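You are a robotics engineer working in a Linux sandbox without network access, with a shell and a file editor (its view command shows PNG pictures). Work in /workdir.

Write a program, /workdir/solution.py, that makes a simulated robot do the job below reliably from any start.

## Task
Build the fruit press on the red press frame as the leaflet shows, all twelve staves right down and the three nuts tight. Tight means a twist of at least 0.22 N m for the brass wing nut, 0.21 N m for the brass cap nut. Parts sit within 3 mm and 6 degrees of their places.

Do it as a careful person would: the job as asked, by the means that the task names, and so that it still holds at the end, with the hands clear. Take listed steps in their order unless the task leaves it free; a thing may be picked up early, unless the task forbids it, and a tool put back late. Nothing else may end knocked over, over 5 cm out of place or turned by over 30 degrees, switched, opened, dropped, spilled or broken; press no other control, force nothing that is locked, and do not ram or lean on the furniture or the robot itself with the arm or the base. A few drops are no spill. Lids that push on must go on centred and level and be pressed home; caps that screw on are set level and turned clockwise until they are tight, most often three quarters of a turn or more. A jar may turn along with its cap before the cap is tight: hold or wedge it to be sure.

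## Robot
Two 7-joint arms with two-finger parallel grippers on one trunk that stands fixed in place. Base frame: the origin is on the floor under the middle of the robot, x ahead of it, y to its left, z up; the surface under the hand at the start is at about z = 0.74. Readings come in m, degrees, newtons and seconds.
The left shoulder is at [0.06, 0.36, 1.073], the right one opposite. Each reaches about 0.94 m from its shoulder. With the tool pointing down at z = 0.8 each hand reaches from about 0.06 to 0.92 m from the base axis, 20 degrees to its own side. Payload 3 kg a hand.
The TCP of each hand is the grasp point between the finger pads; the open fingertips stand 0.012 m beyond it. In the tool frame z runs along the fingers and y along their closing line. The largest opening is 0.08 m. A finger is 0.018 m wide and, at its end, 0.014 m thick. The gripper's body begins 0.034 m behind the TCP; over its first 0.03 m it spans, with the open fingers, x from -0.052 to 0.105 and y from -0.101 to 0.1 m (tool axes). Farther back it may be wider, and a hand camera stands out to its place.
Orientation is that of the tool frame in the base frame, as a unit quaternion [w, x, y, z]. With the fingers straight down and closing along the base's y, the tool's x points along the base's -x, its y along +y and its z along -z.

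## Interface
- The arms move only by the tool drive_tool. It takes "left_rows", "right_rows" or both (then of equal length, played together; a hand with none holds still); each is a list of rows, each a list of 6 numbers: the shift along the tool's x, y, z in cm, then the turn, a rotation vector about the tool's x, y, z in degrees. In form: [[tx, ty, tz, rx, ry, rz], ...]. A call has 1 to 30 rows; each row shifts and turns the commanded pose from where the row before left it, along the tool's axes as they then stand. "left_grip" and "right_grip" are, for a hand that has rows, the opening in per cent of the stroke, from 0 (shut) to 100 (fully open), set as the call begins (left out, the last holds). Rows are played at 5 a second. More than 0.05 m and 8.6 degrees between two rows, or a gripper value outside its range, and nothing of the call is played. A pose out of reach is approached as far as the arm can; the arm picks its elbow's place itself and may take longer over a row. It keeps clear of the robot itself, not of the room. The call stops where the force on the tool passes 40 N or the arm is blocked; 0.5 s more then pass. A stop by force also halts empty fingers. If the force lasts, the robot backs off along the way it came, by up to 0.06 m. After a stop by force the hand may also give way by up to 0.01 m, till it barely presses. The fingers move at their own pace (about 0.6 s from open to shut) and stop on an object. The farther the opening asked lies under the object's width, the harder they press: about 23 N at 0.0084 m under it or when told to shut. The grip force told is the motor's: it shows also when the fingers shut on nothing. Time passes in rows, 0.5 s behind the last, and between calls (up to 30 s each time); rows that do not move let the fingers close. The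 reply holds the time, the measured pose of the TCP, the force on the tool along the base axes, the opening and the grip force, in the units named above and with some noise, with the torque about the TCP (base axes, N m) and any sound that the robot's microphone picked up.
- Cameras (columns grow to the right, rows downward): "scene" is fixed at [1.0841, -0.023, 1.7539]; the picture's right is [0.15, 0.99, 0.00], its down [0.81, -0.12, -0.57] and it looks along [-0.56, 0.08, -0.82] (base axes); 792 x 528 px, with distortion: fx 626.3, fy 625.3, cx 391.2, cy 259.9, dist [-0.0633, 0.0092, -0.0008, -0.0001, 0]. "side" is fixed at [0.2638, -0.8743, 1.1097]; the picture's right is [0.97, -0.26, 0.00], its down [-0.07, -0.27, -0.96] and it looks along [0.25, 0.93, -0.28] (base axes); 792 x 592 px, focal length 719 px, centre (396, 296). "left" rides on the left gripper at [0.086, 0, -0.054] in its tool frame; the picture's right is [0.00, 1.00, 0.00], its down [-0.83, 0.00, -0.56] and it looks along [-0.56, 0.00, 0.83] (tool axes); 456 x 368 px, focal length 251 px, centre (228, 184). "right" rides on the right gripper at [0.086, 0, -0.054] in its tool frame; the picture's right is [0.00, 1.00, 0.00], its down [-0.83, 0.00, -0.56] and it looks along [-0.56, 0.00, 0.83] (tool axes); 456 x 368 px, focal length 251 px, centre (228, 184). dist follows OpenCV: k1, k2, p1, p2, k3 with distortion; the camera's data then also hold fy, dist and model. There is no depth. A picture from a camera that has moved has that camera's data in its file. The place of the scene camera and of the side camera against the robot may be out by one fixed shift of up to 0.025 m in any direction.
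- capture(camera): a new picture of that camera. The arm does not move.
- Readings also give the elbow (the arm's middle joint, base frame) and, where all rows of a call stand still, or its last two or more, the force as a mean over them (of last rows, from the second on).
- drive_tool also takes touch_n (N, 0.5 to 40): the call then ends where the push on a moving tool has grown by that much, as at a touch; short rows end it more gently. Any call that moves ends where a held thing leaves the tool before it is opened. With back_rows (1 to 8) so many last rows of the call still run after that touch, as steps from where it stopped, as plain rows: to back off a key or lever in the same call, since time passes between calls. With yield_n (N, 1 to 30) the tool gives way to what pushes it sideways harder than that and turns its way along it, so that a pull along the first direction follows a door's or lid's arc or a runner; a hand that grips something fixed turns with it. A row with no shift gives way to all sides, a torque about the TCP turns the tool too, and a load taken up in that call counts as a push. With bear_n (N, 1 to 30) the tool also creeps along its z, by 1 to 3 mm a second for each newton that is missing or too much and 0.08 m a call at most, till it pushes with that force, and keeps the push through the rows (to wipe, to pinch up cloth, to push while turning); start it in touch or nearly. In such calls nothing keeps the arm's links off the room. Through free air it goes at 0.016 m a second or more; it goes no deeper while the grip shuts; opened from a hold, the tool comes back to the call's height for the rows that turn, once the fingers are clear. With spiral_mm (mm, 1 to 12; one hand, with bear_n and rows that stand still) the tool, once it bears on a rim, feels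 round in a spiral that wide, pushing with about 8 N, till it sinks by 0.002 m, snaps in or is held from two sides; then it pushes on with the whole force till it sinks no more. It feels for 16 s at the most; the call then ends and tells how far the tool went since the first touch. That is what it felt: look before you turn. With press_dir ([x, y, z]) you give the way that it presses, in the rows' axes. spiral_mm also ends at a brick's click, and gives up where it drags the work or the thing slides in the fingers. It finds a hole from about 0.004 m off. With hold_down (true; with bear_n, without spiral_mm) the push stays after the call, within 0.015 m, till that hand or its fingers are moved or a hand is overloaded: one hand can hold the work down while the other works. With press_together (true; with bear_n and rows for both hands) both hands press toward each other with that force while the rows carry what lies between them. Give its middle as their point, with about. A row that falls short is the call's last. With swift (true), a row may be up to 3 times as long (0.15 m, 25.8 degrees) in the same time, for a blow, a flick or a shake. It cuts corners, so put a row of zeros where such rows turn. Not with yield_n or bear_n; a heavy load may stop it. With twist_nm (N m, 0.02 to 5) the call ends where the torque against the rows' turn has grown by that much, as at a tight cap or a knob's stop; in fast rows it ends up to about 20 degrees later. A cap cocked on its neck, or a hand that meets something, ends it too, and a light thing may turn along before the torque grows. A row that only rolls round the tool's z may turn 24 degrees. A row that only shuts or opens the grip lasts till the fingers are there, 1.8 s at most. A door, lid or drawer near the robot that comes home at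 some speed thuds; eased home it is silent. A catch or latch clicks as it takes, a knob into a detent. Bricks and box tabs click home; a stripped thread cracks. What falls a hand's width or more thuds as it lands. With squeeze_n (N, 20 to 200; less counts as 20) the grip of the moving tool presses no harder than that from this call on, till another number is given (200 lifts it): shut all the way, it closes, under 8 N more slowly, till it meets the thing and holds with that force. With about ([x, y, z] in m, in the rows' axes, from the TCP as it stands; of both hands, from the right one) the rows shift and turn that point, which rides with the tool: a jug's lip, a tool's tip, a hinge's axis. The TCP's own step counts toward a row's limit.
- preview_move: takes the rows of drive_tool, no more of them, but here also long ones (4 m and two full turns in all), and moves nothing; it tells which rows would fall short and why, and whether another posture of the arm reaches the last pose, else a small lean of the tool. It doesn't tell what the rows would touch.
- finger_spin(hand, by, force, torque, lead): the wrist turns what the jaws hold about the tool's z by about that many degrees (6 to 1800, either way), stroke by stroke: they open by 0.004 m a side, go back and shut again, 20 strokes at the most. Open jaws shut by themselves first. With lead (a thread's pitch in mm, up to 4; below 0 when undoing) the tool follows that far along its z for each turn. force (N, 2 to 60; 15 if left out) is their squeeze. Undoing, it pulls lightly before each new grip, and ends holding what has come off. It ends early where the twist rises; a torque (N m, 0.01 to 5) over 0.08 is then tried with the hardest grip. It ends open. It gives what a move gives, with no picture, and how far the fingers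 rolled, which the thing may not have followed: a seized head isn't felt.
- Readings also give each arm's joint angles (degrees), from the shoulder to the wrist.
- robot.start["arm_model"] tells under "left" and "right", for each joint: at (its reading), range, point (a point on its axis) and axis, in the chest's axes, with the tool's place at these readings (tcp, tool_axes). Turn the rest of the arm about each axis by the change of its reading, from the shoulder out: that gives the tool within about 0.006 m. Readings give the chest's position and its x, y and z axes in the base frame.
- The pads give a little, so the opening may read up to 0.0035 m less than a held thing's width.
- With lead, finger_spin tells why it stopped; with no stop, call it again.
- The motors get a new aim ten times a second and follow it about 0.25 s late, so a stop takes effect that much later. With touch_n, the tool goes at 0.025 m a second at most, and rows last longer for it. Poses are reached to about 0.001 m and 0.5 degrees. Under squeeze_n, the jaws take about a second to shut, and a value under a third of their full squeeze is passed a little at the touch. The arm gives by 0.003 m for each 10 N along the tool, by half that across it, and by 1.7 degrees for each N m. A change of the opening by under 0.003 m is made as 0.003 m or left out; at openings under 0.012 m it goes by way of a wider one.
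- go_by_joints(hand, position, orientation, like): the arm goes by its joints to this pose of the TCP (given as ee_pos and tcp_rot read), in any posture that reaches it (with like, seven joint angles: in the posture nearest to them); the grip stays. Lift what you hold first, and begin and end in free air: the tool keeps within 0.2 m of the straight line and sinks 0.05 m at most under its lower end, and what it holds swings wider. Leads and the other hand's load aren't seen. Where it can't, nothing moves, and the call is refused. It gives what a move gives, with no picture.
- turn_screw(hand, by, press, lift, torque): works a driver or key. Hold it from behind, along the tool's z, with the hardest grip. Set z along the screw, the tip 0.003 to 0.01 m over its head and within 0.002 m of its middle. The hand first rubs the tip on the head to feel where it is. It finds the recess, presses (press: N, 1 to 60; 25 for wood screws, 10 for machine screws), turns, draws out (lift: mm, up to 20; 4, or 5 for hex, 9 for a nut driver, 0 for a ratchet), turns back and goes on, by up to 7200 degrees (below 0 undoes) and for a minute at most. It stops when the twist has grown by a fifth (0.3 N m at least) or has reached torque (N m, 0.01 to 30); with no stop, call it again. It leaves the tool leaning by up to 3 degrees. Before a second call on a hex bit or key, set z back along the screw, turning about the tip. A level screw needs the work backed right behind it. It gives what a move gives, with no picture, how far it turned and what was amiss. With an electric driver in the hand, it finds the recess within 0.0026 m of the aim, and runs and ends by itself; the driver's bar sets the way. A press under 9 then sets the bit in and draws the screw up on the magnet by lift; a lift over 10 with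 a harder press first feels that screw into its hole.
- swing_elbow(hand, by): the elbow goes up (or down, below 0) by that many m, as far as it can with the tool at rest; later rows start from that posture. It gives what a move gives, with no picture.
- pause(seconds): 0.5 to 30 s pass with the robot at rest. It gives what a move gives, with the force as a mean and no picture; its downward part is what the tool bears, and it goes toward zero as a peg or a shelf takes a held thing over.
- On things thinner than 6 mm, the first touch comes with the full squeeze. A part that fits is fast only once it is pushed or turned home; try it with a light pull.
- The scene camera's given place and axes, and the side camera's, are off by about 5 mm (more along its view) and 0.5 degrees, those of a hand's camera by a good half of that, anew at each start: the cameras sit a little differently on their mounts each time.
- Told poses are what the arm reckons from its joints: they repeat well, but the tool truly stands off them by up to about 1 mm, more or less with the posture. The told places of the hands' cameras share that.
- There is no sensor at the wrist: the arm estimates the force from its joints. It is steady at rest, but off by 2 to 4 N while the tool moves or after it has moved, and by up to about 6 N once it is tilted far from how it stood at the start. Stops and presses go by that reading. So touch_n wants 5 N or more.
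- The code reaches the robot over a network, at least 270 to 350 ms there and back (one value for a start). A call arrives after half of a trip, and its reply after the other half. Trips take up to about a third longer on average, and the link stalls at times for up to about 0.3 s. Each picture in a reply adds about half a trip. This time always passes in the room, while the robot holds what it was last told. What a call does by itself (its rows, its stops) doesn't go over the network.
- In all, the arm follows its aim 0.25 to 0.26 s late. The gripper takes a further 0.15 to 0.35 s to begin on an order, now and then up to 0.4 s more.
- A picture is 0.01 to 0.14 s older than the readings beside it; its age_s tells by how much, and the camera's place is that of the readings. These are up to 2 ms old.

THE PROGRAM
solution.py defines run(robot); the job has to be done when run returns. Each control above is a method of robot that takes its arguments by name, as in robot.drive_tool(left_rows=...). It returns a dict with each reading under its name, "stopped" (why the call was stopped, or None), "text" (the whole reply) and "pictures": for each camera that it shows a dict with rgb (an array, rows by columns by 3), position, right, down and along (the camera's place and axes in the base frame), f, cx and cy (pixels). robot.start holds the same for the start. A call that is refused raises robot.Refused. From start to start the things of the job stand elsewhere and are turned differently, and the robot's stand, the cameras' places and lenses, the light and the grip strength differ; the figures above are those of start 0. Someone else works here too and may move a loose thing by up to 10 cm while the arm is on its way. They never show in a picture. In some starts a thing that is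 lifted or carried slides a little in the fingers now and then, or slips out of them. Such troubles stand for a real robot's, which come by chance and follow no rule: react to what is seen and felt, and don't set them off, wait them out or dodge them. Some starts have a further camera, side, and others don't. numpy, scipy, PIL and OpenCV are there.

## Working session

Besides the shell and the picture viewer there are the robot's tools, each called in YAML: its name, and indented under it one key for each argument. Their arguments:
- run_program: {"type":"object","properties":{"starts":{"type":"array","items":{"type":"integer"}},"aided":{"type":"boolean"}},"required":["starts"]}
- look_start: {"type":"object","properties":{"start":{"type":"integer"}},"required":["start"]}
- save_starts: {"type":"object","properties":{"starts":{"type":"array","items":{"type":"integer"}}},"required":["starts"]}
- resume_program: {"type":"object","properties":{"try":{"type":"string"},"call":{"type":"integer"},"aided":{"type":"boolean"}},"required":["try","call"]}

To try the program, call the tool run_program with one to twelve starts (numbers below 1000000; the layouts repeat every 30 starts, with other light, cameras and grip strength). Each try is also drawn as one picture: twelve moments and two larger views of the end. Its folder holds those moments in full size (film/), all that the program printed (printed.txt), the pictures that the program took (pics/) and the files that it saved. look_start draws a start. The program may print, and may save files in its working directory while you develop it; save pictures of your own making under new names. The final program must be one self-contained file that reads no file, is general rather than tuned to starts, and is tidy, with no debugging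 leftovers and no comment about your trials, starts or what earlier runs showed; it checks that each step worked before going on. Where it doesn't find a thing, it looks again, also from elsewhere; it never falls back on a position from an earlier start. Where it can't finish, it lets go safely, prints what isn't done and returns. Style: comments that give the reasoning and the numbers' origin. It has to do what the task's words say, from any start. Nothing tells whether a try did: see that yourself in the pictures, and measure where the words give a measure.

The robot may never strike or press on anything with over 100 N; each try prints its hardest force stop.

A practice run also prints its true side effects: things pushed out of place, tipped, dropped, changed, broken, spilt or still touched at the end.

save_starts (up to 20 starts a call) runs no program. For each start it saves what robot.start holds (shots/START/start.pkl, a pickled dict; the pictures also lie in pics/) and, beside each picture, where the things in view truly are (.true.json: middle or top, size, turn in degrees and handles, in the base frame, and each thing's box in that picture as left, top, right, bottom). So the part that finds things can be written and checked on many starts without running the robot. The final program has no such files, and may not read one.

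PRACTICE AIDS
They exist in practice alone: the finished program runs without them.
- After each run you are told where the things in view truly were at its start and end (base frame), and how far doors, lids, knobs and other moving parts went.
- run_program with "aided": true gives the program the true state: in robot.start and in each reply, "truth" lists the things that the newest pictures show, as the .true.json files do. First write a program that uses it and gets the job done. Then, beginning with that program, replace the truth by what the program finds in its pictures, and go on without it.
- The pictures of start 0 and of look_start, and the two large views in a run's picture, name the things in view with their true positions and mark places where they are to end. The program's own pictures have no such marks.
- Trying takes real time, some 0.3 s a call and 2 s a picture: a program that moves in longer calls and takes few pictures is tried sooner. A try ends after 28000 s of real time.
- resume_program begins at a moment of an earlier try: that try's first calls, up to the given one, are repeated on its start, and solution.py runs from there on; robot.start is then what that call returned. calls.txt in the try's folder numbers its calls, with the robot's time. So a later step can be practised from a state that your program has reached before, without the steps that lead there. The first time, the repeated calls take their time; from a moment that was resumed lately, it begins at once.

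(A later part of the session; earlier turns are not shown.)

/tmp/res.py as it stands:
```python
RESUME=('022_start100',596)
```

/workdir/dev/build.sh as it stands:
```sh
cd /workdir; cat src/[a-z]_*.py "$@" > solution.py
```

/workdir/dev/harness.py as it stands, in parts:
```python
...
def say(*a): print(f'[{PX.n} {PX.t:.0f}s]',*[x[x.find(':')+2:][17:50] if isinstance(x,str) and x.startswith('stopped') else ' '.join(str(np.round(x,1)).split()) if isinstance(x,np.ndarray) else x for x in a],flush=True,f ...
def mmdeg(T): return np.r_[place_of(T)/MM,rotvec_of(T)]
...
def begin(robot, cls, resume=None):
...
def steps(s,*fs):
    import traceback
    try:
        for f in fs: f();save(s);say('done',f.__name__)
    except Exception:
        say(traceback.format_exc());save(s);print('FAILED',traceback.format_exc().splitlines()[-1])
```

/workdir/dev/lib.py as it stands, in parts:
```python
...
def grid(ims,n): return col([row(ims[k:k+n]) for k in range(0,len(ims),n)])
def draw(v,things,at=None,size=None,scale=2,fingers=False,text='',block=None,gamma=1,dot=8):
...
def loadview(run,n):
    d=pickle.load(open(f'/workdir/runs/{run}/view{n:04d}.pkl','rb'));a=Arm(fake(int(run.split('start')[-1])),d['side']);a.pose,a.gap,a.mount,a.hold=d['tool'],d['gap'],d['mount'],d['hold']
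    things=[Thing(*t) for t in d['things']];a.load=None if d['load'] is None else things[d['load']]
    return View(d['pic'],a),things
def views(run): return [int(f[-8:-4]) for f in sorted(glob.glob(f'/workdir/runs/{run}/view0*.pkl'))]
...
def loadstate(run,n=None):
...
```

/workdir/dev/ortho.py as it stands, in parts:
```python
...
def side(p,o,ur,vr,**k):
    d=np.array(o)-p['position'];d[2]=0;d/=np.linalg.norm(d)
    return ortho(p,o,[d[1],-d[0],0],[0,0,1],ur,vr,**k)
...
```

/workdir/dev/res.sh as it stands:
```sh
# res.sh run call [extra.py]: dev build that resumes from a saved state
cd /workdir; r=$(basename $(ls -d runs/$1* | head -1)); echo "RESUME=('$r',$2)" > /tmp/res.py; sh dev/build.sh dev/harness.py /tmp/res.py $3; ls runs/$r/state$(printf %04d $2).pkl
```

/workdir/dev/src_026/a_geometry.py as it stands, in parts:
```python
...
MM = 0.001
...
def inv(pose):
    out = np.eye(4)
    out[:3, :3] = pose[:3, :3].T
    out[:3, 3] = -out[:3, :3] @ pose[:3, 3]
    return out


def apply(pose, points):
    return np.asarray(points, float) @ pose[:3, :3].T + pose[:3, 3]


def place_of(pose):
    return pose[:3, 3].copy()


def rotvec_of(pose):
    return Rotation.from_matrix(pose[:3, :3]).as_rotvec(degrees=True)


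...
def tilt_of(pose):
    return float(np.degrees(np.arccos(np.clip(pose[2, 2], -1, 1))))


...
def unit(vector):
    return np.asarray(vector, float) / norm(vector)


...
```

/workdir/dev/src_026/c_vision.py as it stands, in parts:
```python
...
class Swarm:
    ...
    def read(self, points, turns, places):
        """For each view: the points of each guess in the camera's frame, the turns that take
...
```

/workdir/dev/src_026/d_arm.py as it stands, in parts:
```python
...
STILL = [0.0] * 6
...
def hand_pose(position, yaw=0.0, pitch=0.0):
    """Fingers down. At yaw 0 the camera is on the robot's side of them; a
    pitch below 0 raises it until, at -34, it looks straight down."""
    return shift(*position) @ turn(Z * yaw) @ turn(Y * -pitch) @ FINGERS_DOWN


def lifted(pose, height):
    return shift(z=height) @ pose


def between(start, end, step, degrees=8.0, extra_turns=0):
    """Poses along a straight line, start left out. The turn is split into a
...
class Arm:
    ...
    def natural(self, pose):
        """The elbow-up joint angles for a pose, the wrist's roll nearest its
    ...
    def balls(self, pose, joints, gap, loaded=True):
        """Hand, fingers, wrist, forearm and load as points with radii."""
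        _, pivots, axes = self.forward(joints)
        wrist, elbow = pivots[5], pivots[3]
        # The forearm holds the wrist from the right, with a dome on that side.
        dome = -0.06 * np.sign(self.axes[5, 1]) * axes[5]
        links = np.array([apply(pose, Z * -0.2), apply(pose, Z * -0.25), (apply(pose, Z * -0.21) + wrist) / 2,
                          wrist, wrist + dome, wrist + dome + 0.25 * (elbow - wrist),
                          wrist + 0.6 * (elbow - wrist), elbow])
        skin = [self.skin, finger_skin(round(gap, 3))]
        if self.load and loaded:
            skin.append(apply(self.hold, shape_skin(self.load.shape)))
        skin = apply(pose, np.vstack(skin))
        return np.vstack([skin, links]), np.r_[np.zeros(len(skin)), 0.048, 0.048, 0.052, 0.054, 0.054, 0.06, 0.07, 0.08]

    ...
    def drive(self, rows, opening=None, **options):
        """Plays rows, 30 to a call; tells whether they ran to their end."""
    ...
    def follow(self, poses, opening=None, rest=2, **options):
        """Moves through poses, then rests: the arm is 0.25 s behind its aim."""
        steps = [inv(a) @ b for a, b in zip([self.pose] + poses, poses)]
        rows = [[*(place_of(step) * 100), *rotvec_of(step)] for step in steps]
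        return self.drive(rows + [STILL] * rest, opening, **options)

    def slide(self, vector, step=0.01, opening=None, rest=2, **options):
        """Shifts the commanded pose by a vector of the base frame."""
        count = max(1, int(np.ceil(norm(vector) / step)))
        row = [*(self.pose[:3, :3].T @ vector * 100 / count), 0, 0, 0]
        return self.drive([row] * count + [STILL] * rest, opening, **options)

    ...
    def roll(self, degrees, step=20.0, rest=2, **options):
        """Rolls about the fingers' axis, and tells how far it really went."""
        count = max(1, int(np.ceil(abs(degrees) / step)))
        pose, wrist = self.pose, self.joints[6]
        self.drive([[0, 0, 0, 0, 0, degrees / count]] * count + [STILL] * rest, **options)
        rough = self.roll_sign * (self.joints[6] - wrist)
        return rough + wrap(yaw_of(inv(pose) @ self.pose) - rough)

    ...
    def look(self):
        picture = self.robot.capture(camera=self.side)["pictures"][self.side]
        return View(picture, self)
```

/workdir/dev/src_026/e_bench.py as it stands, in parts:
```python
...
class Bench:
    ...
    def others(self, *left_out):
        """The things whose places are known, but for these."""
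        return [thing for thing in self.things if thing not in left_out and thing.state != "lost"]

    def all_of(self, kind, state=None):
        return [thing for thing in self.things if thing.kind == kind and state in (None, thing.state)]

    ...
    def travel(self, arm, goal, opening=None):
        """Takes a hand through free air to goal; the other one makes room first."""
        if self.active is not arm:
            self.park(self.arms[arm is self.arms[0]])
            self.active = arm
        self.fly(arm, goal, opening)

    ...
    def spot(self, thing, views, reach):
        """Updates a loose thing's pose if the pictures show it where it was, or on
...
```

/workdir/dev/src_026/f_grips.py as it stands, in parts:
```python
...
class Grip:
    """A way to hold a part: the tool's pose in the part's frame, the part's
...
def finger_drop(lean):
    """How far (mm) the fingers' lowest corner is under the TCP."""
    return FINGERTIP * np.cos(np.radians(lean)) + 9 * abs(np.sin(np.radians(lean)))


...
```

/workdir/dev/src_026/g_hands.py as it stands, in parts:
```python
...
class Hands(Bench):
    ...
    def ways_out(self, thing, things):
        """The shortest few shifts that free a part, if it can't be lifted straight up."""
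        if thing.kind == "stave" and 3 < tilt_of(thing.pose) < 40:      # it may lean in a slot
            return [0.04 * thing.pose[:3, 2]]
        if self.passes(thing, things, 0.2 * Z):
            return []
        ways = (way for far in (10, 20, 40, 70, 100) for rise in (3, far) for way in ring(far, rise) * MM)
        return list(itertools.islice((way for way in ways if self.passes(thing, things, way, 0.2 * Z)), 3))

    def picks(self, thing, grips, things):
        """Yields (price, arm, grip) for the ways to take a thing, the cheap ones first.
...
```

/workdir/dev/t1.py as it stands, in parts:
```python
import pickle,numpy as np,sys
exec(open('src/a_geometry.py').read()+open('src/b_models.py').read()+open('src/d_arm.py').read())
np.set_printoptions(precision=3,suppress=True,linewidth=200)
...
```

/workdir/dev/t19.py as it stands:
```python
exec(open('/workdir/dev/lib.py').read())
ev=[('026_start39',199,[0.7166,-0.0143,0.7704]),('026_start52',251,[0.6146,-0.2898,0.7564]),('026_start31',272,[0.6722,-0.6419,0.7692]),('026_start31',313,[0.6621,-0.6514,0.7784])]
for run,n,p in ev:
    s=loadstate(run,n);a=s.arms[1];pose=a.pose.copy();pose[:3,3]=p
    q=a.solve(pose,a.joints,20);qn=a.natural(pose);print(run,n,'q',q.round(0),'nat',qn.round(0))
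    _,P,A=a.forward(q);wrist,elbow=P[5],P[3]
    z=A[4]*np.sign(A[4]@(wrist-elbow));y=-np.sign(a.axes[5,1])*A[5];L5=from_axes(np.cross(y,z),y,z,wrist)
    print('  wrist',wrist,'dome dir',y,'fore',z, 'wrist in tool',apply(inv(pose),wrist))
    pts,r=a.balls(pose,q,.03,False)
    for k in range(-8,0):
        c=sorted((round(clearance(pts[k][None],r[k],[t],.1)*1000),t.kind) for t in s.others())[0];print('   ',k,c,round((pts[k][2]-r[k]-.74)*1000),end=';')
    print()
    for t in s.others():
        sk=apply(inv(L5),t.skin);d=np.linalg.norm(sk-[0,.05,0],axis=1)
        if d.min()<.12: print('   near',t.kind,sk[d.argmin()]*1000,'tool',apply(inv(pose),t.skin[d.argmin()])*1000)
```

View /workdir/v/s.png

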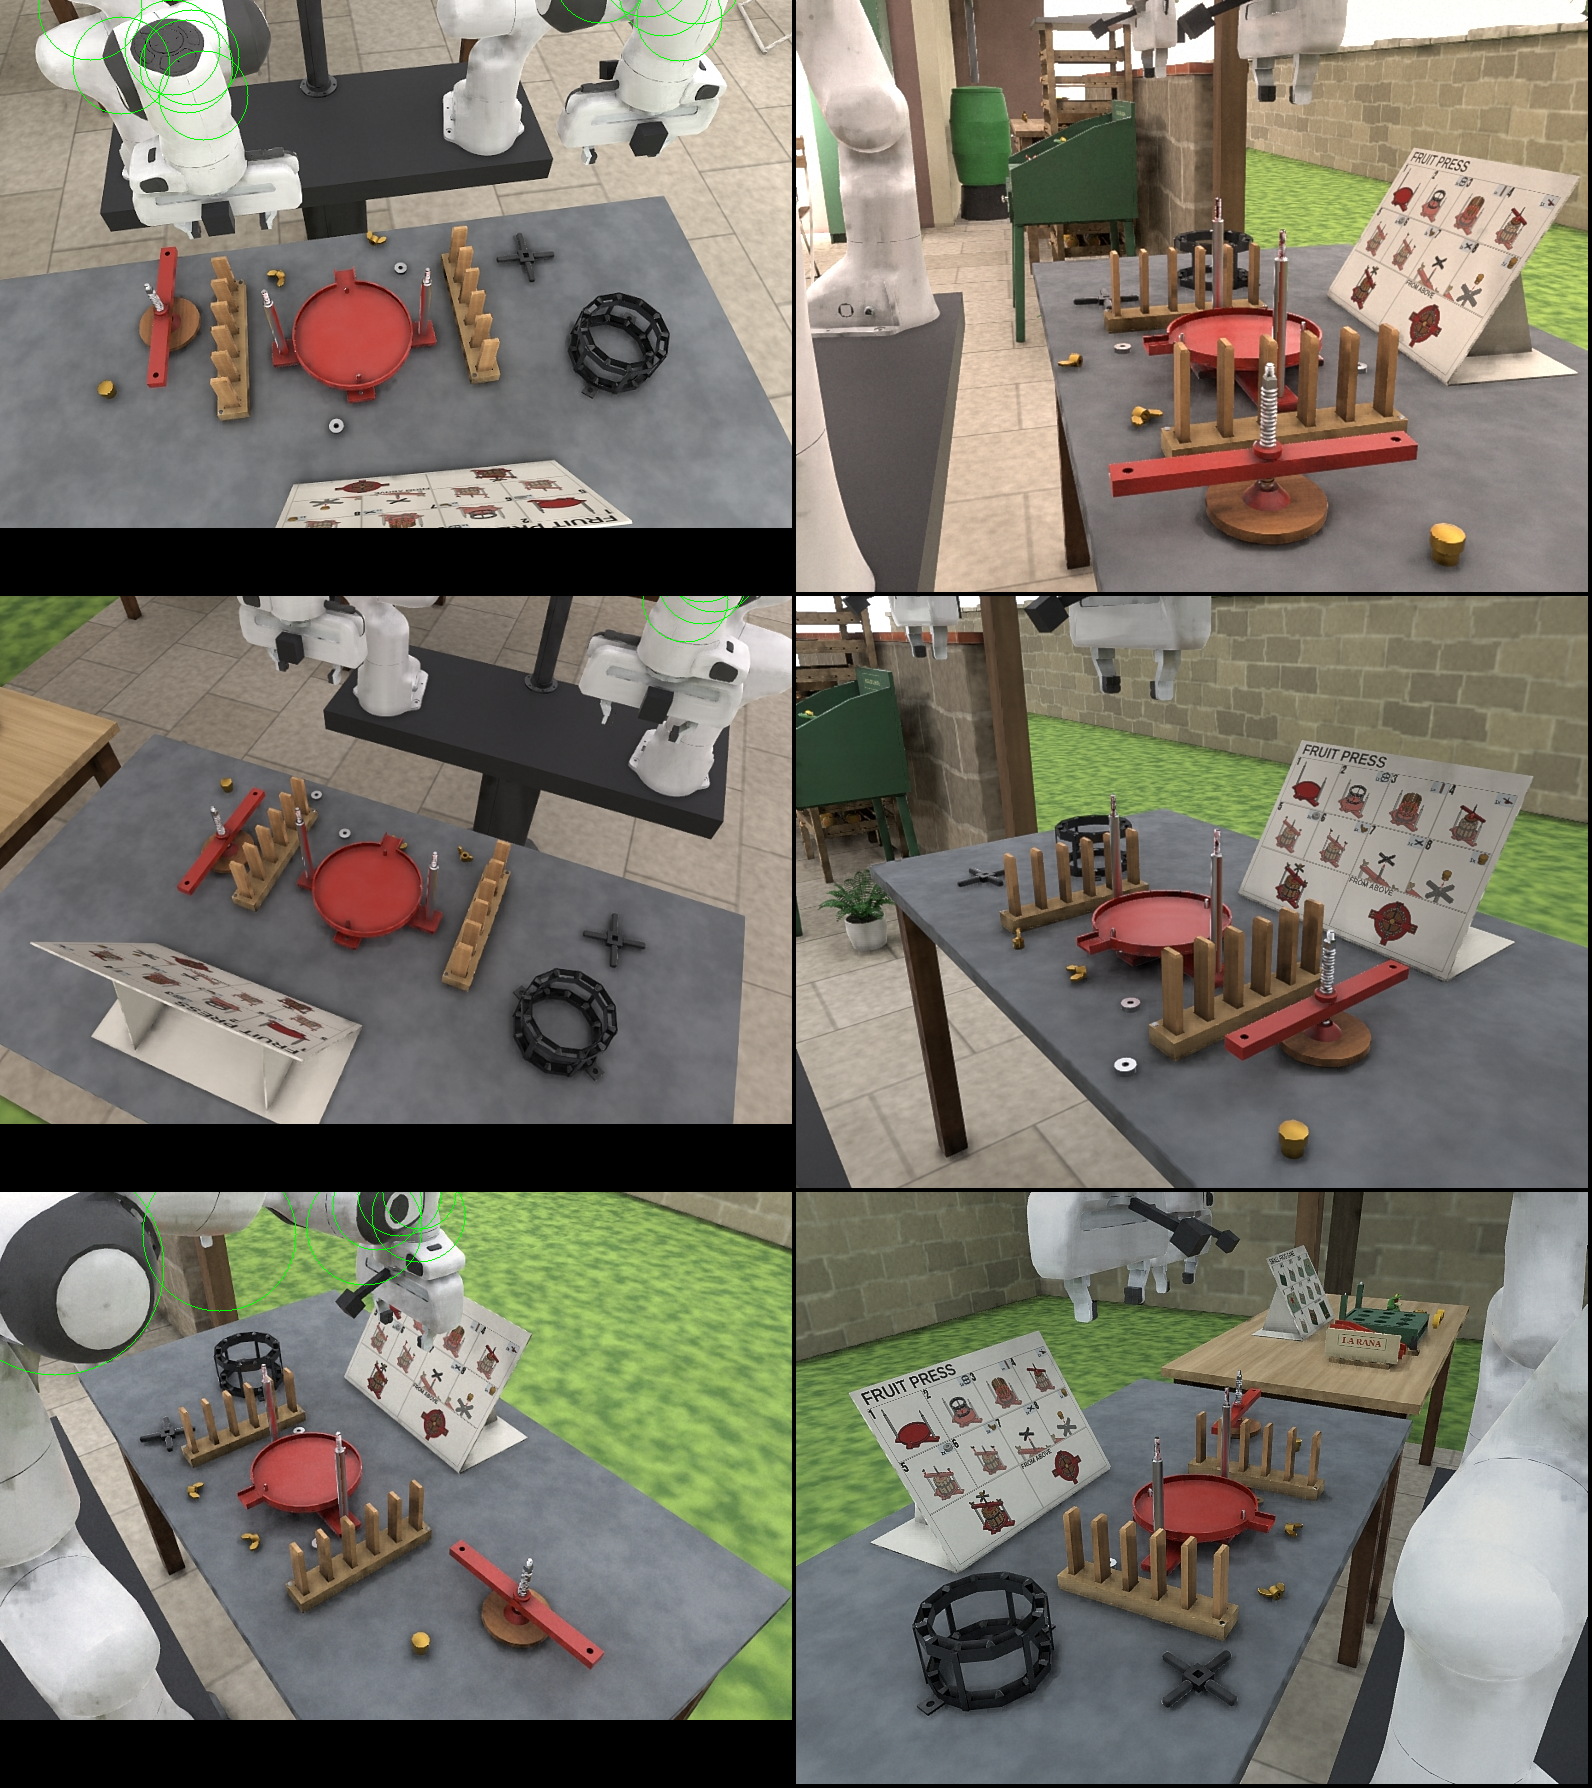

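```bash
cd /workdir; cat > dev/t21.py <<'E'
exec(open('/workdir/dev/lib.py').read())
for run in ('026_start31','026_start38','026_start39'):
  out=[]
  for f in sorted(glob.glob(f'runs/{run}/state*.pkl')):
    n=int(f[-8:-4]);s=loadstate(run,n);a=s.active;qn=a.natural(a.pose)
    out.append(f"{n}{a.side[0]}:{a.joints[2]:.0f}/{a.joints[4]:.0f}({'-' if qn is None else round(qn[4])})")
  print(run,*out)
print(s.arms[0].limits.T, s.arms[1].limits.T)
E
python dev/t21.py
```

```text
026_start31 20r:7/-7(-6) 35l:23/-18(-1) 48l:24/-21(-4) 55l:22/-9(-1) 81l:61/10(35) 98r:9/-7(-5) 116r:11/-8(-5) 129r:23/-15(-1) 143l:61/-48(16) 157l:43/-33(0) 170l:67/-56(0) 184r:14/2(6) 190r:6/-3(-1) 216r:20/-17(-6) 224r:-0/-0(0) 254r:-4/2(0) 272r:-34/-1(-32) 290r:-40/6(-6) 313r:-43/7(-33) 331r:-57/14(-6) 358r:-86/63(-1) 364r:-58/66(34) 391l:50/-28(19) 405r:-81/59(0) 411r:-57/49(-1) 435r:-52/29(0) 448r:-74/54(0) 454r:-55/49(-2) 481l:64/-47(16) 495r:-66/49(0) 508r:-60/45(0) 548l:39/-32(0) 562r:-71/32(0) 575r:-112/-46(-1) 588r:-100/-47(-1) 609r:-87/-67(-) 632r:-93/-54(-5) 640r:-86/-69(-) 663r:-92/-55(-5) 671r:-84/-70(-) 694r:-91/-57(-6) 716r:-90/-62(-) 739r:-60/16(-5) 820r:-69/40(0) 865r:-80/43(1) 943l:122/43(-1) 991l:129/33(-1) 1019r:-117/-25(-1) 1076r:-68/32(0) 1161r:-44/13(0)
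026_start38 22r:15/-9(-5) 37l:22/-18(-1) 50l:24/-14(-5) 63l:27/-6(4) 76l:42/-17(3) 89l:47/-27(0) 102l:72/-57(1) 115l:50/-36(0) 129r:14/0(5) 142r:15/-11(-5) 155r:26/-16(-4) 168r:30/-17(-1) 181r:52/-37(-1) 194r:29/-19(0) 212r:37/-13(1) 226l:63/-24(0) 269l:52/-37(0) 367l:32/-12(-1) 410l:38/-10(-1) 509r:20/-7(0) 557r:11/-2(0) 571l:54/-23(0) 624r:-5/2(1) 733r:-7/2(0)
026_start39 22r:-3/-6(-5) 37l:18/-12(-1) 50l:20/-14(-3) 63l:17/-4(5) 76l:37/-26(-4) 89l:24/-13(2) 102l:49/-38(1) 115l:26/-20(0) 129r:-5/6(6) 142r:20/-4(-6) 155r:23/-4(-4) 168r:18/-4(-1) 181r:16/-13(-8) 194r:22/-8(0) 199r:19/-30(-13) 219r:8/-5(-6) 233l:9/-8(-1) 247r:22/1(0) 260r:7/0(0) 274l:33/-12(0) 375r:15/-5(0) 420r:10/-3(0) 523r:4/-0(0) 567r:4/0(0) 581l:41/-24(-1) 634r:11/0(0) 675r:11/0(0)
[[-164.  -99. -164.    6. -164.  -33. -209.]
 [ 164.   99.  164.  174.  164.  179.  119.]] [[-164.  -99. -164.    6. -164.  -33. -209.]
 [ 164.   99.  164.  174.  164.  179.  119.]]
```

```bash
cd /workdir; python - <<'E'
p='src/d_arm.py';s=open(p).read()
s=s.replace('''        # The forearm holds the wrist from the right, with a dome on that side.
        dome = -0.06 * np.sign(self.axes[5, 1]) * axes[5]
        links = np.array([apply(pose, Z * -0.2), apply(pose, Z * -0.25), (apply(pose, Z * -0.21) + wrist) / 2,
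                          wrist, wrist + dome, wrist + dome + 0.25 * (elbow - wrist),
                          wrist + 0.6 * (elbow - wrist), elbow])
''','''        # The forearm holds the wrist from the left, with a dome on that side.
        left, back = np.sign(self.axes[5, 1]) * axes[5], unit(elbow - wrist)
        links = [(apply(pose, Z * -0.2), 48), (apply(pose, Z * -0.25), 48), ((apply(pose, Z * -0.21) + wrist) / 2, 52),
                 (wrist - 0.01 * left, 56), (wrist + 0.035 * left, 63), (wrist + 0.075 * left, 60),
                 (wrist + 0.08 * left + 0.08 * back, 50), (wrist + 0.06 * left + 0.15 * back, 55),
                 (wrist + 0.02 * left + 0.23 * back, 72), (elbow, 80)]
        links, radii = map(np.array, zip(*links))
''')
s=s.replace('''np.r_[np.zeros(len(skin)), 0.048, 0.048, 0.052, 0.054, 0.054, 0.06, 0.07, 0.08]''','''np.r_[np.zeros(len(skin)), radii * MM]''')
open(p,'w').write(s)
E
sed -i 's/range(-8,0)/range(-10,0)/; s/y=-np.sign/y=np.sign/' dev/t19.py; python dev/t19.py | grep -v "near\|wrist"
cat > dev/t22.py <<'E'
exec(open('/workdir/dev/lib.py').read())
ims=[]
for run,ns in (('026_start43',(389,391,393,395)),('026_start64',(119,121,123,125))):
    V=views(run)
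    for n in [k for k in V if ns[0]-2<k<ns[-1]+3][:4]:
        v,T=loadview(run,n);ims.append(draw(v,[],scale=.9,text=f'{run} {n}'))
cv2.imwrite('v/s.png',grid(ims,4))
E
python dev/t22.py
```

```text
026_start39 199 q [ 18.  61.  17.  70. -31.  56. -65.] nat [ 29.  59.   1.  71. -13.  53. -72.]
    -10 (72, 'cage') 179;    -9 (73, 'stave') 229;    -8 (37, 'stave') 187;    -7 (21, 'stave') 187;    -6 (-2, 'frame') 173;    -5 (-13, 'frame') 170;    -4 (-2, 'frame') 214;    -3 (27, 'frame') 244;    -2 (75, 'frame') 269;    -1 (100, 'cage') 336;
026_start52 251 q [  2.  35.   5. 123.  -7.  22. -18.] nat [  6.  35.   1. 123.  -1.  22. -22.]
    -10 (57, 'cage') 168;    -9 (61, 'stave') 218;    -8 (40, 'cage') 173;    -7 (9, 'head') 167;    -6 (-7, 'head') 160;    -5 (-13, 'head') 163;    -4 (23, 'frame') 239;    -3 (55, 'head') 291;    -2 (85, 'head') 340;    -1 (73, 'pedestal') 466;
026_start31 272 q [  7.  63. -34.  79.  -1.  62. -60.] nat [-17.  56.   0.  77. -34.  68. -43.]
    -10 (47, 'head') 144;    -9 (67, 'head') 185;    -8 (27, 'head') 160;    -7 (28, 'head') 172;    -6 (-2, 'head') 143;    -5 (-19, 'head') 126;    -4 (28, 'head') 173;    -3 (68, 'head') 212;    -2 (100, 'cage') 255;    -1 (100, 'cage') 338;
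026_start31 313 q [ 13.  64. -42.  82.   8.  61. -65.] nat [-18.  54.   0.  81. -34.  67. -44.]
    -10 (47, 'head') 154;    -9 (63, 'head') 195;    -8 (35, 'head') 167;    -7 (33, 'head') 178;    -6 (2, 'head') 147;    -5 (-16, 'head') 129;    -4 (30, 'head') 175;    -3 (68, 'head') 213;    -2 (100, 'cage') 256;    -1 (100, 'cage') 336;
```

View /workdir/v/s.png

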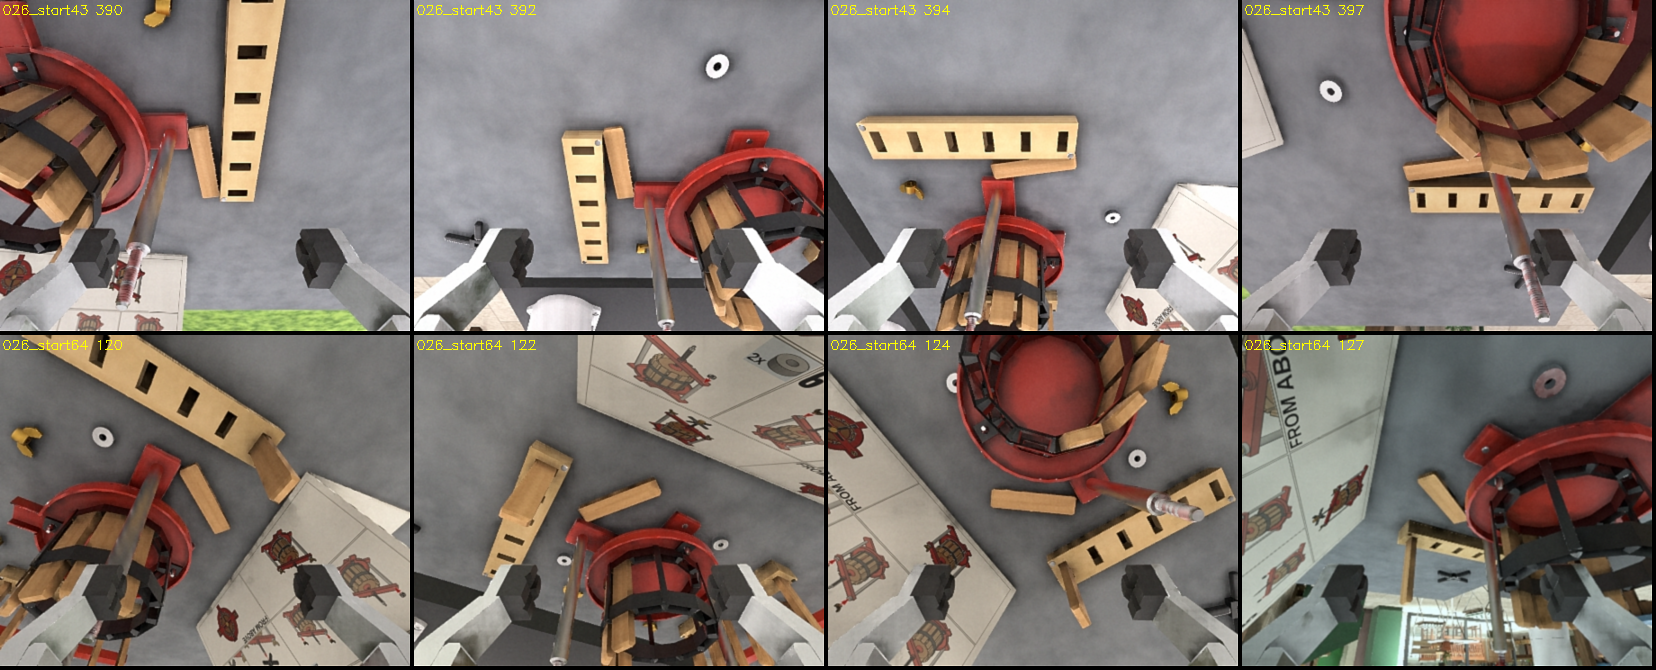

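```bash
cd /workdir; python - <<'E'
p='src/d_arm.py';s=open(p).read()
s=s.replace('(wrist + 0.035 * left, 63), (wrist + 0.075 * left, 60),','(wrist + 0.035 * left, 61), (wrist + 0.072 * left, 54),')
open(p,'w').write(s)
p='src/g_hands.py';s=open(p).read()
s=s.replace('''        if thing.kind == "stave" and 3 < tilt_of(thing.pose) < 40:      # it may lean in a slot
            return [0.04 * thing.pose[:3, 2]]
''','''        if thing.kind == "stave" and tilt_of(thing.pose) < 40:      # it stands, or leans in a slot
            return [0.04 * thing.pose[:3, 2]] * (tilt_of(thing.pose) > 3)
''')
open(p,'w').write(s)
E
cat > dev/ex7.py <<'E'
def run(robot):
    s=begin(robot,Press)
    def drag():
        t=[t for t in s.all_of('stave','loose') if not t.upright][0];arm=s.arms[0]
        for k,(way,force) in enumerate((((.03,0,0),5),((0,.03,0),8),((-.02,0,0),3))):
            G=[]
            for z,yaw,lean in itertools.product((12,35,60,85,108),range(0,360,30),(0,20,-20,34,48)):
                p=apply(t.pose,Z*z*MM);p[2]=s.table+.010
                G.append(Grip(inv(t.pose)@hand_pose(p+(finger_drop(lean)+1)*MM*Z,yaw,-lean),0,0,abs(lean)/100+abs(z-60)/200,out=np.array(way)))
            price,arm,g=next(s.picks(t,G,s.others(t)));tool=t.pose@g.pose
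            say('drag',price,arm.side,mmdeg(g.pose),180-tilt_of(tool))
            s.travel(arm,lifted(tool,.05),0.)
            say('q',arm.joints,arm.reply[arm.side+'_elbow']);p0=arm.pose
            r=s.robot.swing_elbow(hand=arm.side,by=.3);arm.read(r);say('swung',arm.joints,r[arm.side+'_elbow'],mmdeg(inv(p0)@arm.pose),r['text'][-200:],arm.natural(arm.pose))
            s.spot(t,[arm.look()],.1);tool=t.pose@g.pose;before=t.pose
            arm.follow(between(arm.pose,tool,.006),touch_n=10)
            arm.drive([STILL]*3,bear_n=force);p0=arm.pose;say('bear',mmdeg(inv(tool)@arm.pose),arm.force)
            arm.slide(g.out,.004,rest=1,bear_n=force,press_dir=[float(a) for a in -arm.pose[2,:3]]);say('dragged',(place_of(arm.pose)-place_of(p0))/MM,arm.force,arm.stopped)
            arm.slide(.05*Z);s.spot(t,[arm.look()],.1);say('moved',(place_of(t.pose)-place_of(before))/MM,rotvec_of(t.pose@inv(before)))
    steps(s,drag)
E
sh dev/res.sh 026_start64 127 dev/ex7.py
```

```text
runs/026_start64/state0127.pkl
```

resume_program:
  try: "026_start64"
  call: 127

```text
start 64: the program ran to its end; ended at 394 s after 25 calls; force stops 0; side effects: winepress stave is still touched; picture: runs/027_start64/film.png
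truly, at the start (base frame, m): black hoop cage middle [0.595, 0.357, 0.784], turned 88.0 degrees; beech stave middle [0.36, 0.165, 0.804], turned -90.0 degrees; beech stave middle [0.406, 0.165, 0.804], turned -90.0 degrees; beech stave middle [0.452, 0.165, 0.804], turned -90.0 degrees; beech stave middle [0.498, 0.165, 0.804], turned -90.0 degrees; beech stave middle [0.544, 0.165, 0.804], turned -90.0 degrees; beech stave middle [0.59, 0.165, 0.804], turned -90.0 degrees; beech stave middle [0.36, -0.265, 0.804], turned -90.0 degrees; beech stave middle [0.406, -0.265, 0.804], turned -90.0 degrees; beech stave middle [0.452, -0.265, 0.804], turned -90.0 degrees; beech stave middle [0.498, -0.265, 0.804], turned -90.0 degrees; beech stave middle [0.544, -0.265, 0.804], turned -90.0 degrees; beech stave middle [0.59, -0.265, 0.804], turned -90.0 degrees; press head middle [0.485, -0.385, 0.812], turned 0.0 degrees; steel collar middle [0.592, -0.13, 0.744], turned -71.0 degrees; steel collar middle [0.428, 0.077, 0.744], turned 44.0 degrees
truly, at the end (base frame, m): black hoop cage middle [0.5, -0.05, 0.829], turned 90.0 degrees; beech stave middle [0.436, -0.034, 0.845], turned -105.0 degrees; beech stave middle [0.453, -0.003, 0.845], turned -135.0 degrees; beech stave middle [0.482, 0.013, 0.845], turned -165.0 degrees; beech stave middle [0.516, 0.013, 0.845], turned -15.0 degrees; beech stave middle [0.59, 0.081, 0.745], turned -129.0 degrees; beech stave middle [0.59, 0.165, 0.804], turned -92.0 degrees; beech stave middle [0.36, -0.265, 0.804], turned -90.0 degrees; beech stave middle [0.406, -0.265, 0.804], turned -90.0 degrees; beech stave middle [0.452, -0.265, 0.804], turned -90.0 degrees; beech stave middle [0.498, -0.265, 0.804], turned -90.0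 degrees; beech stave middle [0.544, -0.265, 0.804], turned -90.0 degrees; beech stave middle [0.59, -0.265, 0.804], turned -90.0 degrees; press head middle [0.485, -0.385, 0.812], turned 0.0 degrees; steel collar middle [0.592, -0.13, 0.744], turned -71.0 degrees; steel collar middle [0.428, 0.077, 0.744], turned 44.0 degrees
```

```bash
cd /workdir; d=$(ls -dt runs/* | head -1); echo $d; cut -c1-330 $d/say.txt; grep "bear_n\|swing" $d/log.txt | cut -c1-400
```

```text
runs/027_start64
[127 0s] drag 1.187338507824468 right [-20.2 0. 85. -23.6 106. -33.7] 19.99999999999997
[128 339s] q [ 42.9 52.1 -12.7 76.2 21.8 71.2 22.8] [0.2912, -0.1699, 1.2041]
[129 340s] swung [ 42.9 52.1 -12.7 76.2 21.8 71.2 22.8] [0.2912, -0.1699, 1.2041] [0. 0. 0. 0. 0. 0.] ow: [0.2912, -0.1699, 1.2041]
right hand out of reach, approached as far as the arm can: row 1
chest position: [-0.0001, 0.0002, 1.0731]
chest axes: [[1.0, 0.0, 0.0], [0.0, 1.0, 0.0], [0.0, 0.0, 1.0]] [34.4 51.3 -0.8 76.6 12.2 69.4 27.5]
[130 340s] spot stave ['0.65/0.96'] [ 0.6 -0.8 0.3 0.2 0. 0. ]
[132 346s] bear [-0.4 0.3 0.9 0. -0.3 0.1] [-0.9 -2.1 5.5]
[133 349s] dragged [28. 0.9 -0.2] [-4.2 -0.9 5.7] None
[135 351s] spot stave ['0.28/0.84', '0.64/0.96'] [ -0.1 10.6 136.3 -177.6 0. 0. ]
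[135 351s] moved [22.4 3.2 0.2] [-0. 0. -2.4]
[135 351s] drag 1.1673246500212413 right [-20.6 0. 85. -25.3 105.4 -36.1] 20.0
[136 356s] q [ 40.3 55.3 -11. 69.9 20.4 73.8 23.9] [0.304, -0.1742, 1.1859]
[137 357s] swung [ 40.3 55.3 -11. 69.9 20.4 73.8 23.9] [0.304, -0.1742, 1.1859] [-0. -0.1 -0. 0. 0. 0. ] bow: [0.304, -0.1742, 1.1859]
right hand out of reach, approached as far as the arm can: row 1
chest position: [-0.0001, 0.0002, 1.0731]
chest axes: [[1.0, 0.0, 0.0], [0.0, 1.0, 0.0], [0.0, 0.0, 1.0]] [33.4 54.6 -0.8 70.3 11.9 72.4 27.9]
[138 357s] spot stave ['0.58/0.94'] [-0.3 -0.1 -2.4 0. -0. 0. ]
[140 362s] bear [-0.5 -0.3 1.5 0.1 -0.1 -0.6] [ 0.9 -1.6 3.6]
[141 365s] dragged [-0.3 28.5 -0.4] [ 0.3 -5.1 7.7] None
[143 367s] spot stave ['0.16/0.68', '0.38/0.93'] [ 0.2 16.8 106.3 179.6 -0. 0. ]
[143 367s] moved [0. 0. 0.] [0. 0. 0.]
[143 367s] drag 0.9936314914517977 left [-20.3 0. 85. -25.3 105.4 -36.1] 20.0
[145 381s] q [23.2 45.6 4.5 86.9 6.3 65.4 23.6] [0.3181, 0.2421, 1.235]
[146 382s] swung [23.2 45.6 4.5 86.9 6.3 65.4 23.6] [0.3181, 0.2421, 1.235] [ 0.1 -0. -0.2 0. 0. 0. ] ngles: [16.6, -33.6, -39.7, 131.5, -21.0, 76.6, -12.9]
right_elbow: [-0.0421, -0.4449, 1.3709]
chest position: [-0.0001, 0.0002, 1.0731]
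chest axes: [[1.0, 0.0, 0.0], [0.0, 1.0, 0.0], [0.0, 0.0, 1.0]] [27.6 45.6 -1. 86.8 10.6 65.8 21.2]
[147 382s] spot stave ['0.27/0.78', '0.69/0.93', '0.69/0.93'] [ 0.1 18.1 106.3 178.5 -0. 0. ]
[149 389s] bear [ 0.3 0.2 1.6 -0.3 0.3 0.1] [1.4 0.9 1. ]
[150 391s] dragged [-19.4 -0.3 0.2] [2.4 2. 2.3] None
[152 394s] spot stave ['0.57/0.95'] [ 0.1 -4.1 -8.3 2.9 0. 0. ]
[152 394s] moved [-9.1 1.6 -0.1] [ 0. -0. -2.9]
[152 394s] done drag
129 340.3 swing_elbow {'hand': 'right', 'by': 0.3} [0.6039, 0.0436, 0.8147] gap 0.0 F [-0.2, -0.2, 2.1] T [-0.07, -0.11, 0.03] None | []
132 345.9 drive_tool {'right_rows': 3, 'bear_n': 5} [0.6032, 0.0437, 0.7644] gap 0.0 F [-0.9, -2.1, 5.5] T [-0.02, -0.19, 0.18] None | []
133 348.6 drive_tool {'right_rows': 9, 'bear_n': 5, 'press_dir': [-0.33704863577696176, 0.0006843627122374859, 0.9414869881036947]} [0.6312, 0.0446, 0.7642] gap 0.0 F [-4.2, -0.9, 5.7] T [-0.01, -0.2, -0.03] None | []
137 356.8 swing_elbow {'hand': 'right', 'by': 0.3} [0.623, 0.0439, 0.8158] gap 0.0 F [-0.1, -0.6, 3.2] T [0.09, -0.09, 0.15] None | []
140 362.4 drive_tool {'right_rows': 3, 'bear_n': 8} [0.6213, 0.0448, 0.7647] gap 0.0 F [0.9, -1.6, 3.6] T [0.05, 0.12, 0.13] None | []
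141 365.1 drive_tool {'right_rows': 9, 'bear_n': 8, 'press_dir': [-0.3407490059279388, -0.0017296903854210092, 0.9401527126644329]} [0.621, 0.0733, 0.7643] gap 0.0 F [0.3, -5.1, 7.7] T [0.25, -0.09, -0.05] None | []
146 382.3 swing_elbow {'hand': 'left', 'by': 0.3} [0.6228, 0.0461, 0.8154] gap 0.0 F [-0.3, 1.4, -0.4] T [0.07, -0.02, 0.05] None | []
149 389.4 drive_tool {'left_rows': 3, 'bear_n': 3} [0.6202, 0.0672, 0.7645] gap 0.0 F [1.4, 0.9, 1.0] T [-0.01, -0.02, 0.09] None | []
150 391.4 drive_tool {'left_rows': 6, 'bear_n': 3, 'press_dir': [-0.34659224518263315, -0.0038745068059034197, 0.9380078911055454]} [0.6008, 0.0669, 0.7647] gap 0.0 F [2.4, 2.0, 2.3] T [-0.06, 0.34, 0.13] None | []
```

```bash
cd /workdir
cat > dev/ex8.py <<'E'
def run(robot):
    s=begin(robot,Press)
    def test():
        arm=s.arms[0];s.travel(arm,hand_pose((.55,.3,1.05),30),.03)
        def show(name,r,p0):
            arm.read(r);say(name,arm.joints,np.array(r['left_elbow'])*1000,mmdeg(inv(p0)@arm.pose),[l for l in r['text'].split('\n') if not l.startswith(('left_','right_','chest','time'))])
        p0=arm.pose;say('q',arm.joints,np.array(arm.reply['left_elbow'])*1000,arm.natural(p0))
        show('down',s.robot.swing_elbow(hand='left',by=-.04),p0)
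        show('up',s.robot.swing_elbow(hand='left',by=.04),p0)
        show('down',s.robot.swing_elbow(hand='left',by=-.08),p0)
        show('up',s.robot.swing_elbow(hand='left',by=.3),p0)
        show('down',s.robot.swing_elbow(hand='left',by=-.05),p0)
        for k in range(2):
            try: show('joints',s.robot.go_by_joints(hand='left',position=list(arm.reply['left_ee_pos']),orientation=list(arm.reply['left_tcp_rot']),like=[float(a) for a in arm.natural(p0)]),p0)
            except s.robot.Refused as e: say('refused',str(e))
            arm.slide(-.03*Z);say('after rows',arm.joints);arm.roll(40.);arm.slide(.03*Z);p0=arm.pose;say('after rows',arm.joints,arm.natural(p0))
    steps(s,test)
E
sh dev/res.sh 026_start64 127 dev/ex8.py
```

```text
runs/026_start64/state0127.pkl
```

resume_program:
  try: "026_start64"
  call: 127

```text
start 64: the program ran to its end; ended at 367 s after 15 calls; force stops 0; side effects: none; picture: runs/028_start64/film.png
truly, at the start (base frame, m): black hoop cage middle [0.595, 0.357, 0.784], turned 88.0 degrees; beech stave middle [0.36, 0.165, 0.804], turned -90.0 degrees; beech stave middle [0.406, 0.165, 0.804], turned -90.0 degrees; beech stave middle [0.452, 0.165, 0.804], turned -90.0 degrees; beech stave middle [0.498, 0.165, 0.804], turned -90.0 degrees; beech stave middle [0.544, 0.165, 0.804], turned -90.0 degrees; beech stave middle [0.59, 0.165, 0.804], turned -90.0 degrees; beech stave middle [0.36, -0.265, 0.804], turned -90.0 degrees; beech stave middle [0.406, -0.265, 0.804], turned -90.0 degrees; beech stave middle [0.452, -0.265, 0.804], turned -90.0 degrees; beech stave middle [0.498, -0.265, 0.804], turned -90.0 degrees; beech stave middle [0.544, -0.265, 0.804], turned -90.0 degrees;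 beech stave middle [0.59, -0.265, 0.804], turned -90.0 degrees; press head middle [0.485, -0.385, 0.812], turned 0.0 degrees; steel collar middle [0.592, -0.13, 0.744], turned -71.0 degrees; steel collar middle [0.428, 0.077, 0.744], turned 44.0 degrees
truly, at the end (base frame, m): black hoop cage middle [0.5, -0.05, 0.829], turned 90.0 degrees; beech stave middle [0.436, -0.034, 0.845], turned -105.0 degrees; beech stave middle [0.453, -0.003, 0.845], turned -135.0 degrees; beech stave middle [0.482, 0.013, 0.845], turned -165.0 degrees; beech stave middle [0.516, 0.013, 0.845], turned -15.0 degrees; beech stave middle [0.59, 0.165, 0.804], turned -90.0 degrees; beech stave middle [0.36, -0.265, 0.804], turned -90.0 degrees; beech stave middle [0.406, -0.265, 0.804], turned -90.0 degrees; beech stave middle [0.452, -0.265, 0.804], turned -90.0 degrees; beech stave middle [0.498, -0.265, 0.804], turned -90.0 degrees; beech stave middle [0.544, -0.265, 0.804], turned -90.0 degrees; beech stave middle [0.59, -0.265, 0.804], turned -90.0 degrees; press head middle [0.485, -0.385, 0.812], turned 0.0 degrees; steel collar middle [0.592, -0.13, 0.744], turned -71.0 degrees; steel collar middle [0.428, 0.077, 0.744], turned 44.0 degrees; black cross handle middle [0.391, 0.356, 0.746], turned -107.0 degrees
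```

```bash
cd /workdir; d=$(ls -dt runs/* | head -1); echo $d; cut -c1-400 $d/say.txt
```

```text
runs/028_start64
[129 341s] q [ 7.1 -7.8 -0.1 130.9 -0.2 56.7 37. ] [ 98.9 355. 1397.1] [ 7.7 -7.9 -0.7 131. -0.3 56.5 37. ]
[130 343s] down [ 86.6 -30.8 -72.9 129.2 -33.1 64.8 61.6] [ 130. 506. 1357.] [ 0. 0.4 0.2 -0.1 0.1 -0.1] []
[131 345s] up [ 62.8 -13.4 -53.7 130.6 -12.9 57.9 46.6] [ 107.1 412.8 1392.1] [-0. 0.2 -0.5 -0. 0.1 -0. ] []
[132 347s] down [ 92.9 -42.9 -75. 127.8 -44. 71.9 69.4] [ 149.9 554.9 1318.9] [-0.4 0.2 0. -0.1 0.1 -0.1] []
[133 349s] up [ 56. -11.6 -47.3 130.8 -10.3 57.4 44.6] [ 104.9 401. 1394.1] [0.1 0. 0.1 0. 0. 0. ] ['left hand out of reach, approached as far as the arm can: row 1']
[134 351s] down [ 88.3 -33.5 -73.7 128.8 -35.7 66.2 63.5] [ 135. 518. 1348.9] [-0.1 0. 0.1 -0.1 0.1 0. ] []
[135 354s] joints [ 7.4 -7.7 -0.3 130.9 -0.4 56.8 37.2] [ 99.1 354.9 1396.9] [ 0.4 -0.2 0.3 -0.3 0.2 -0.1] []
[136 356s] after rows [ 7.4 -5.5 -0.4 133.1 -0.4 52.3 37.2]
[138 360s] after rows [ 9. -7.8 -1.9 130.9 -0.4 56.7 -2.8] [ 6.9 -7.8 0.1 130.9 -0.1 56.7 -3.1]
[139 361s] joints [ 9. -7.8 -1.9 130.9 -0.4 56.7 -2.8] [ 99. 357. 1396.8] [ 0. -0. 0.1 0. 0. 0. ] []
[140 363s] after rows [ 8.9 -5.6 -1.9 133.2 -0.4 52.2 -2.9]
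[142 366s] after rows [ 10.5 -7.9 -3.5 131. -0.5 56.7 -42.8] [ 6.1 -7.9 0.8 131. 0.2 56.6 -43.4]
[142 366s] done test
```

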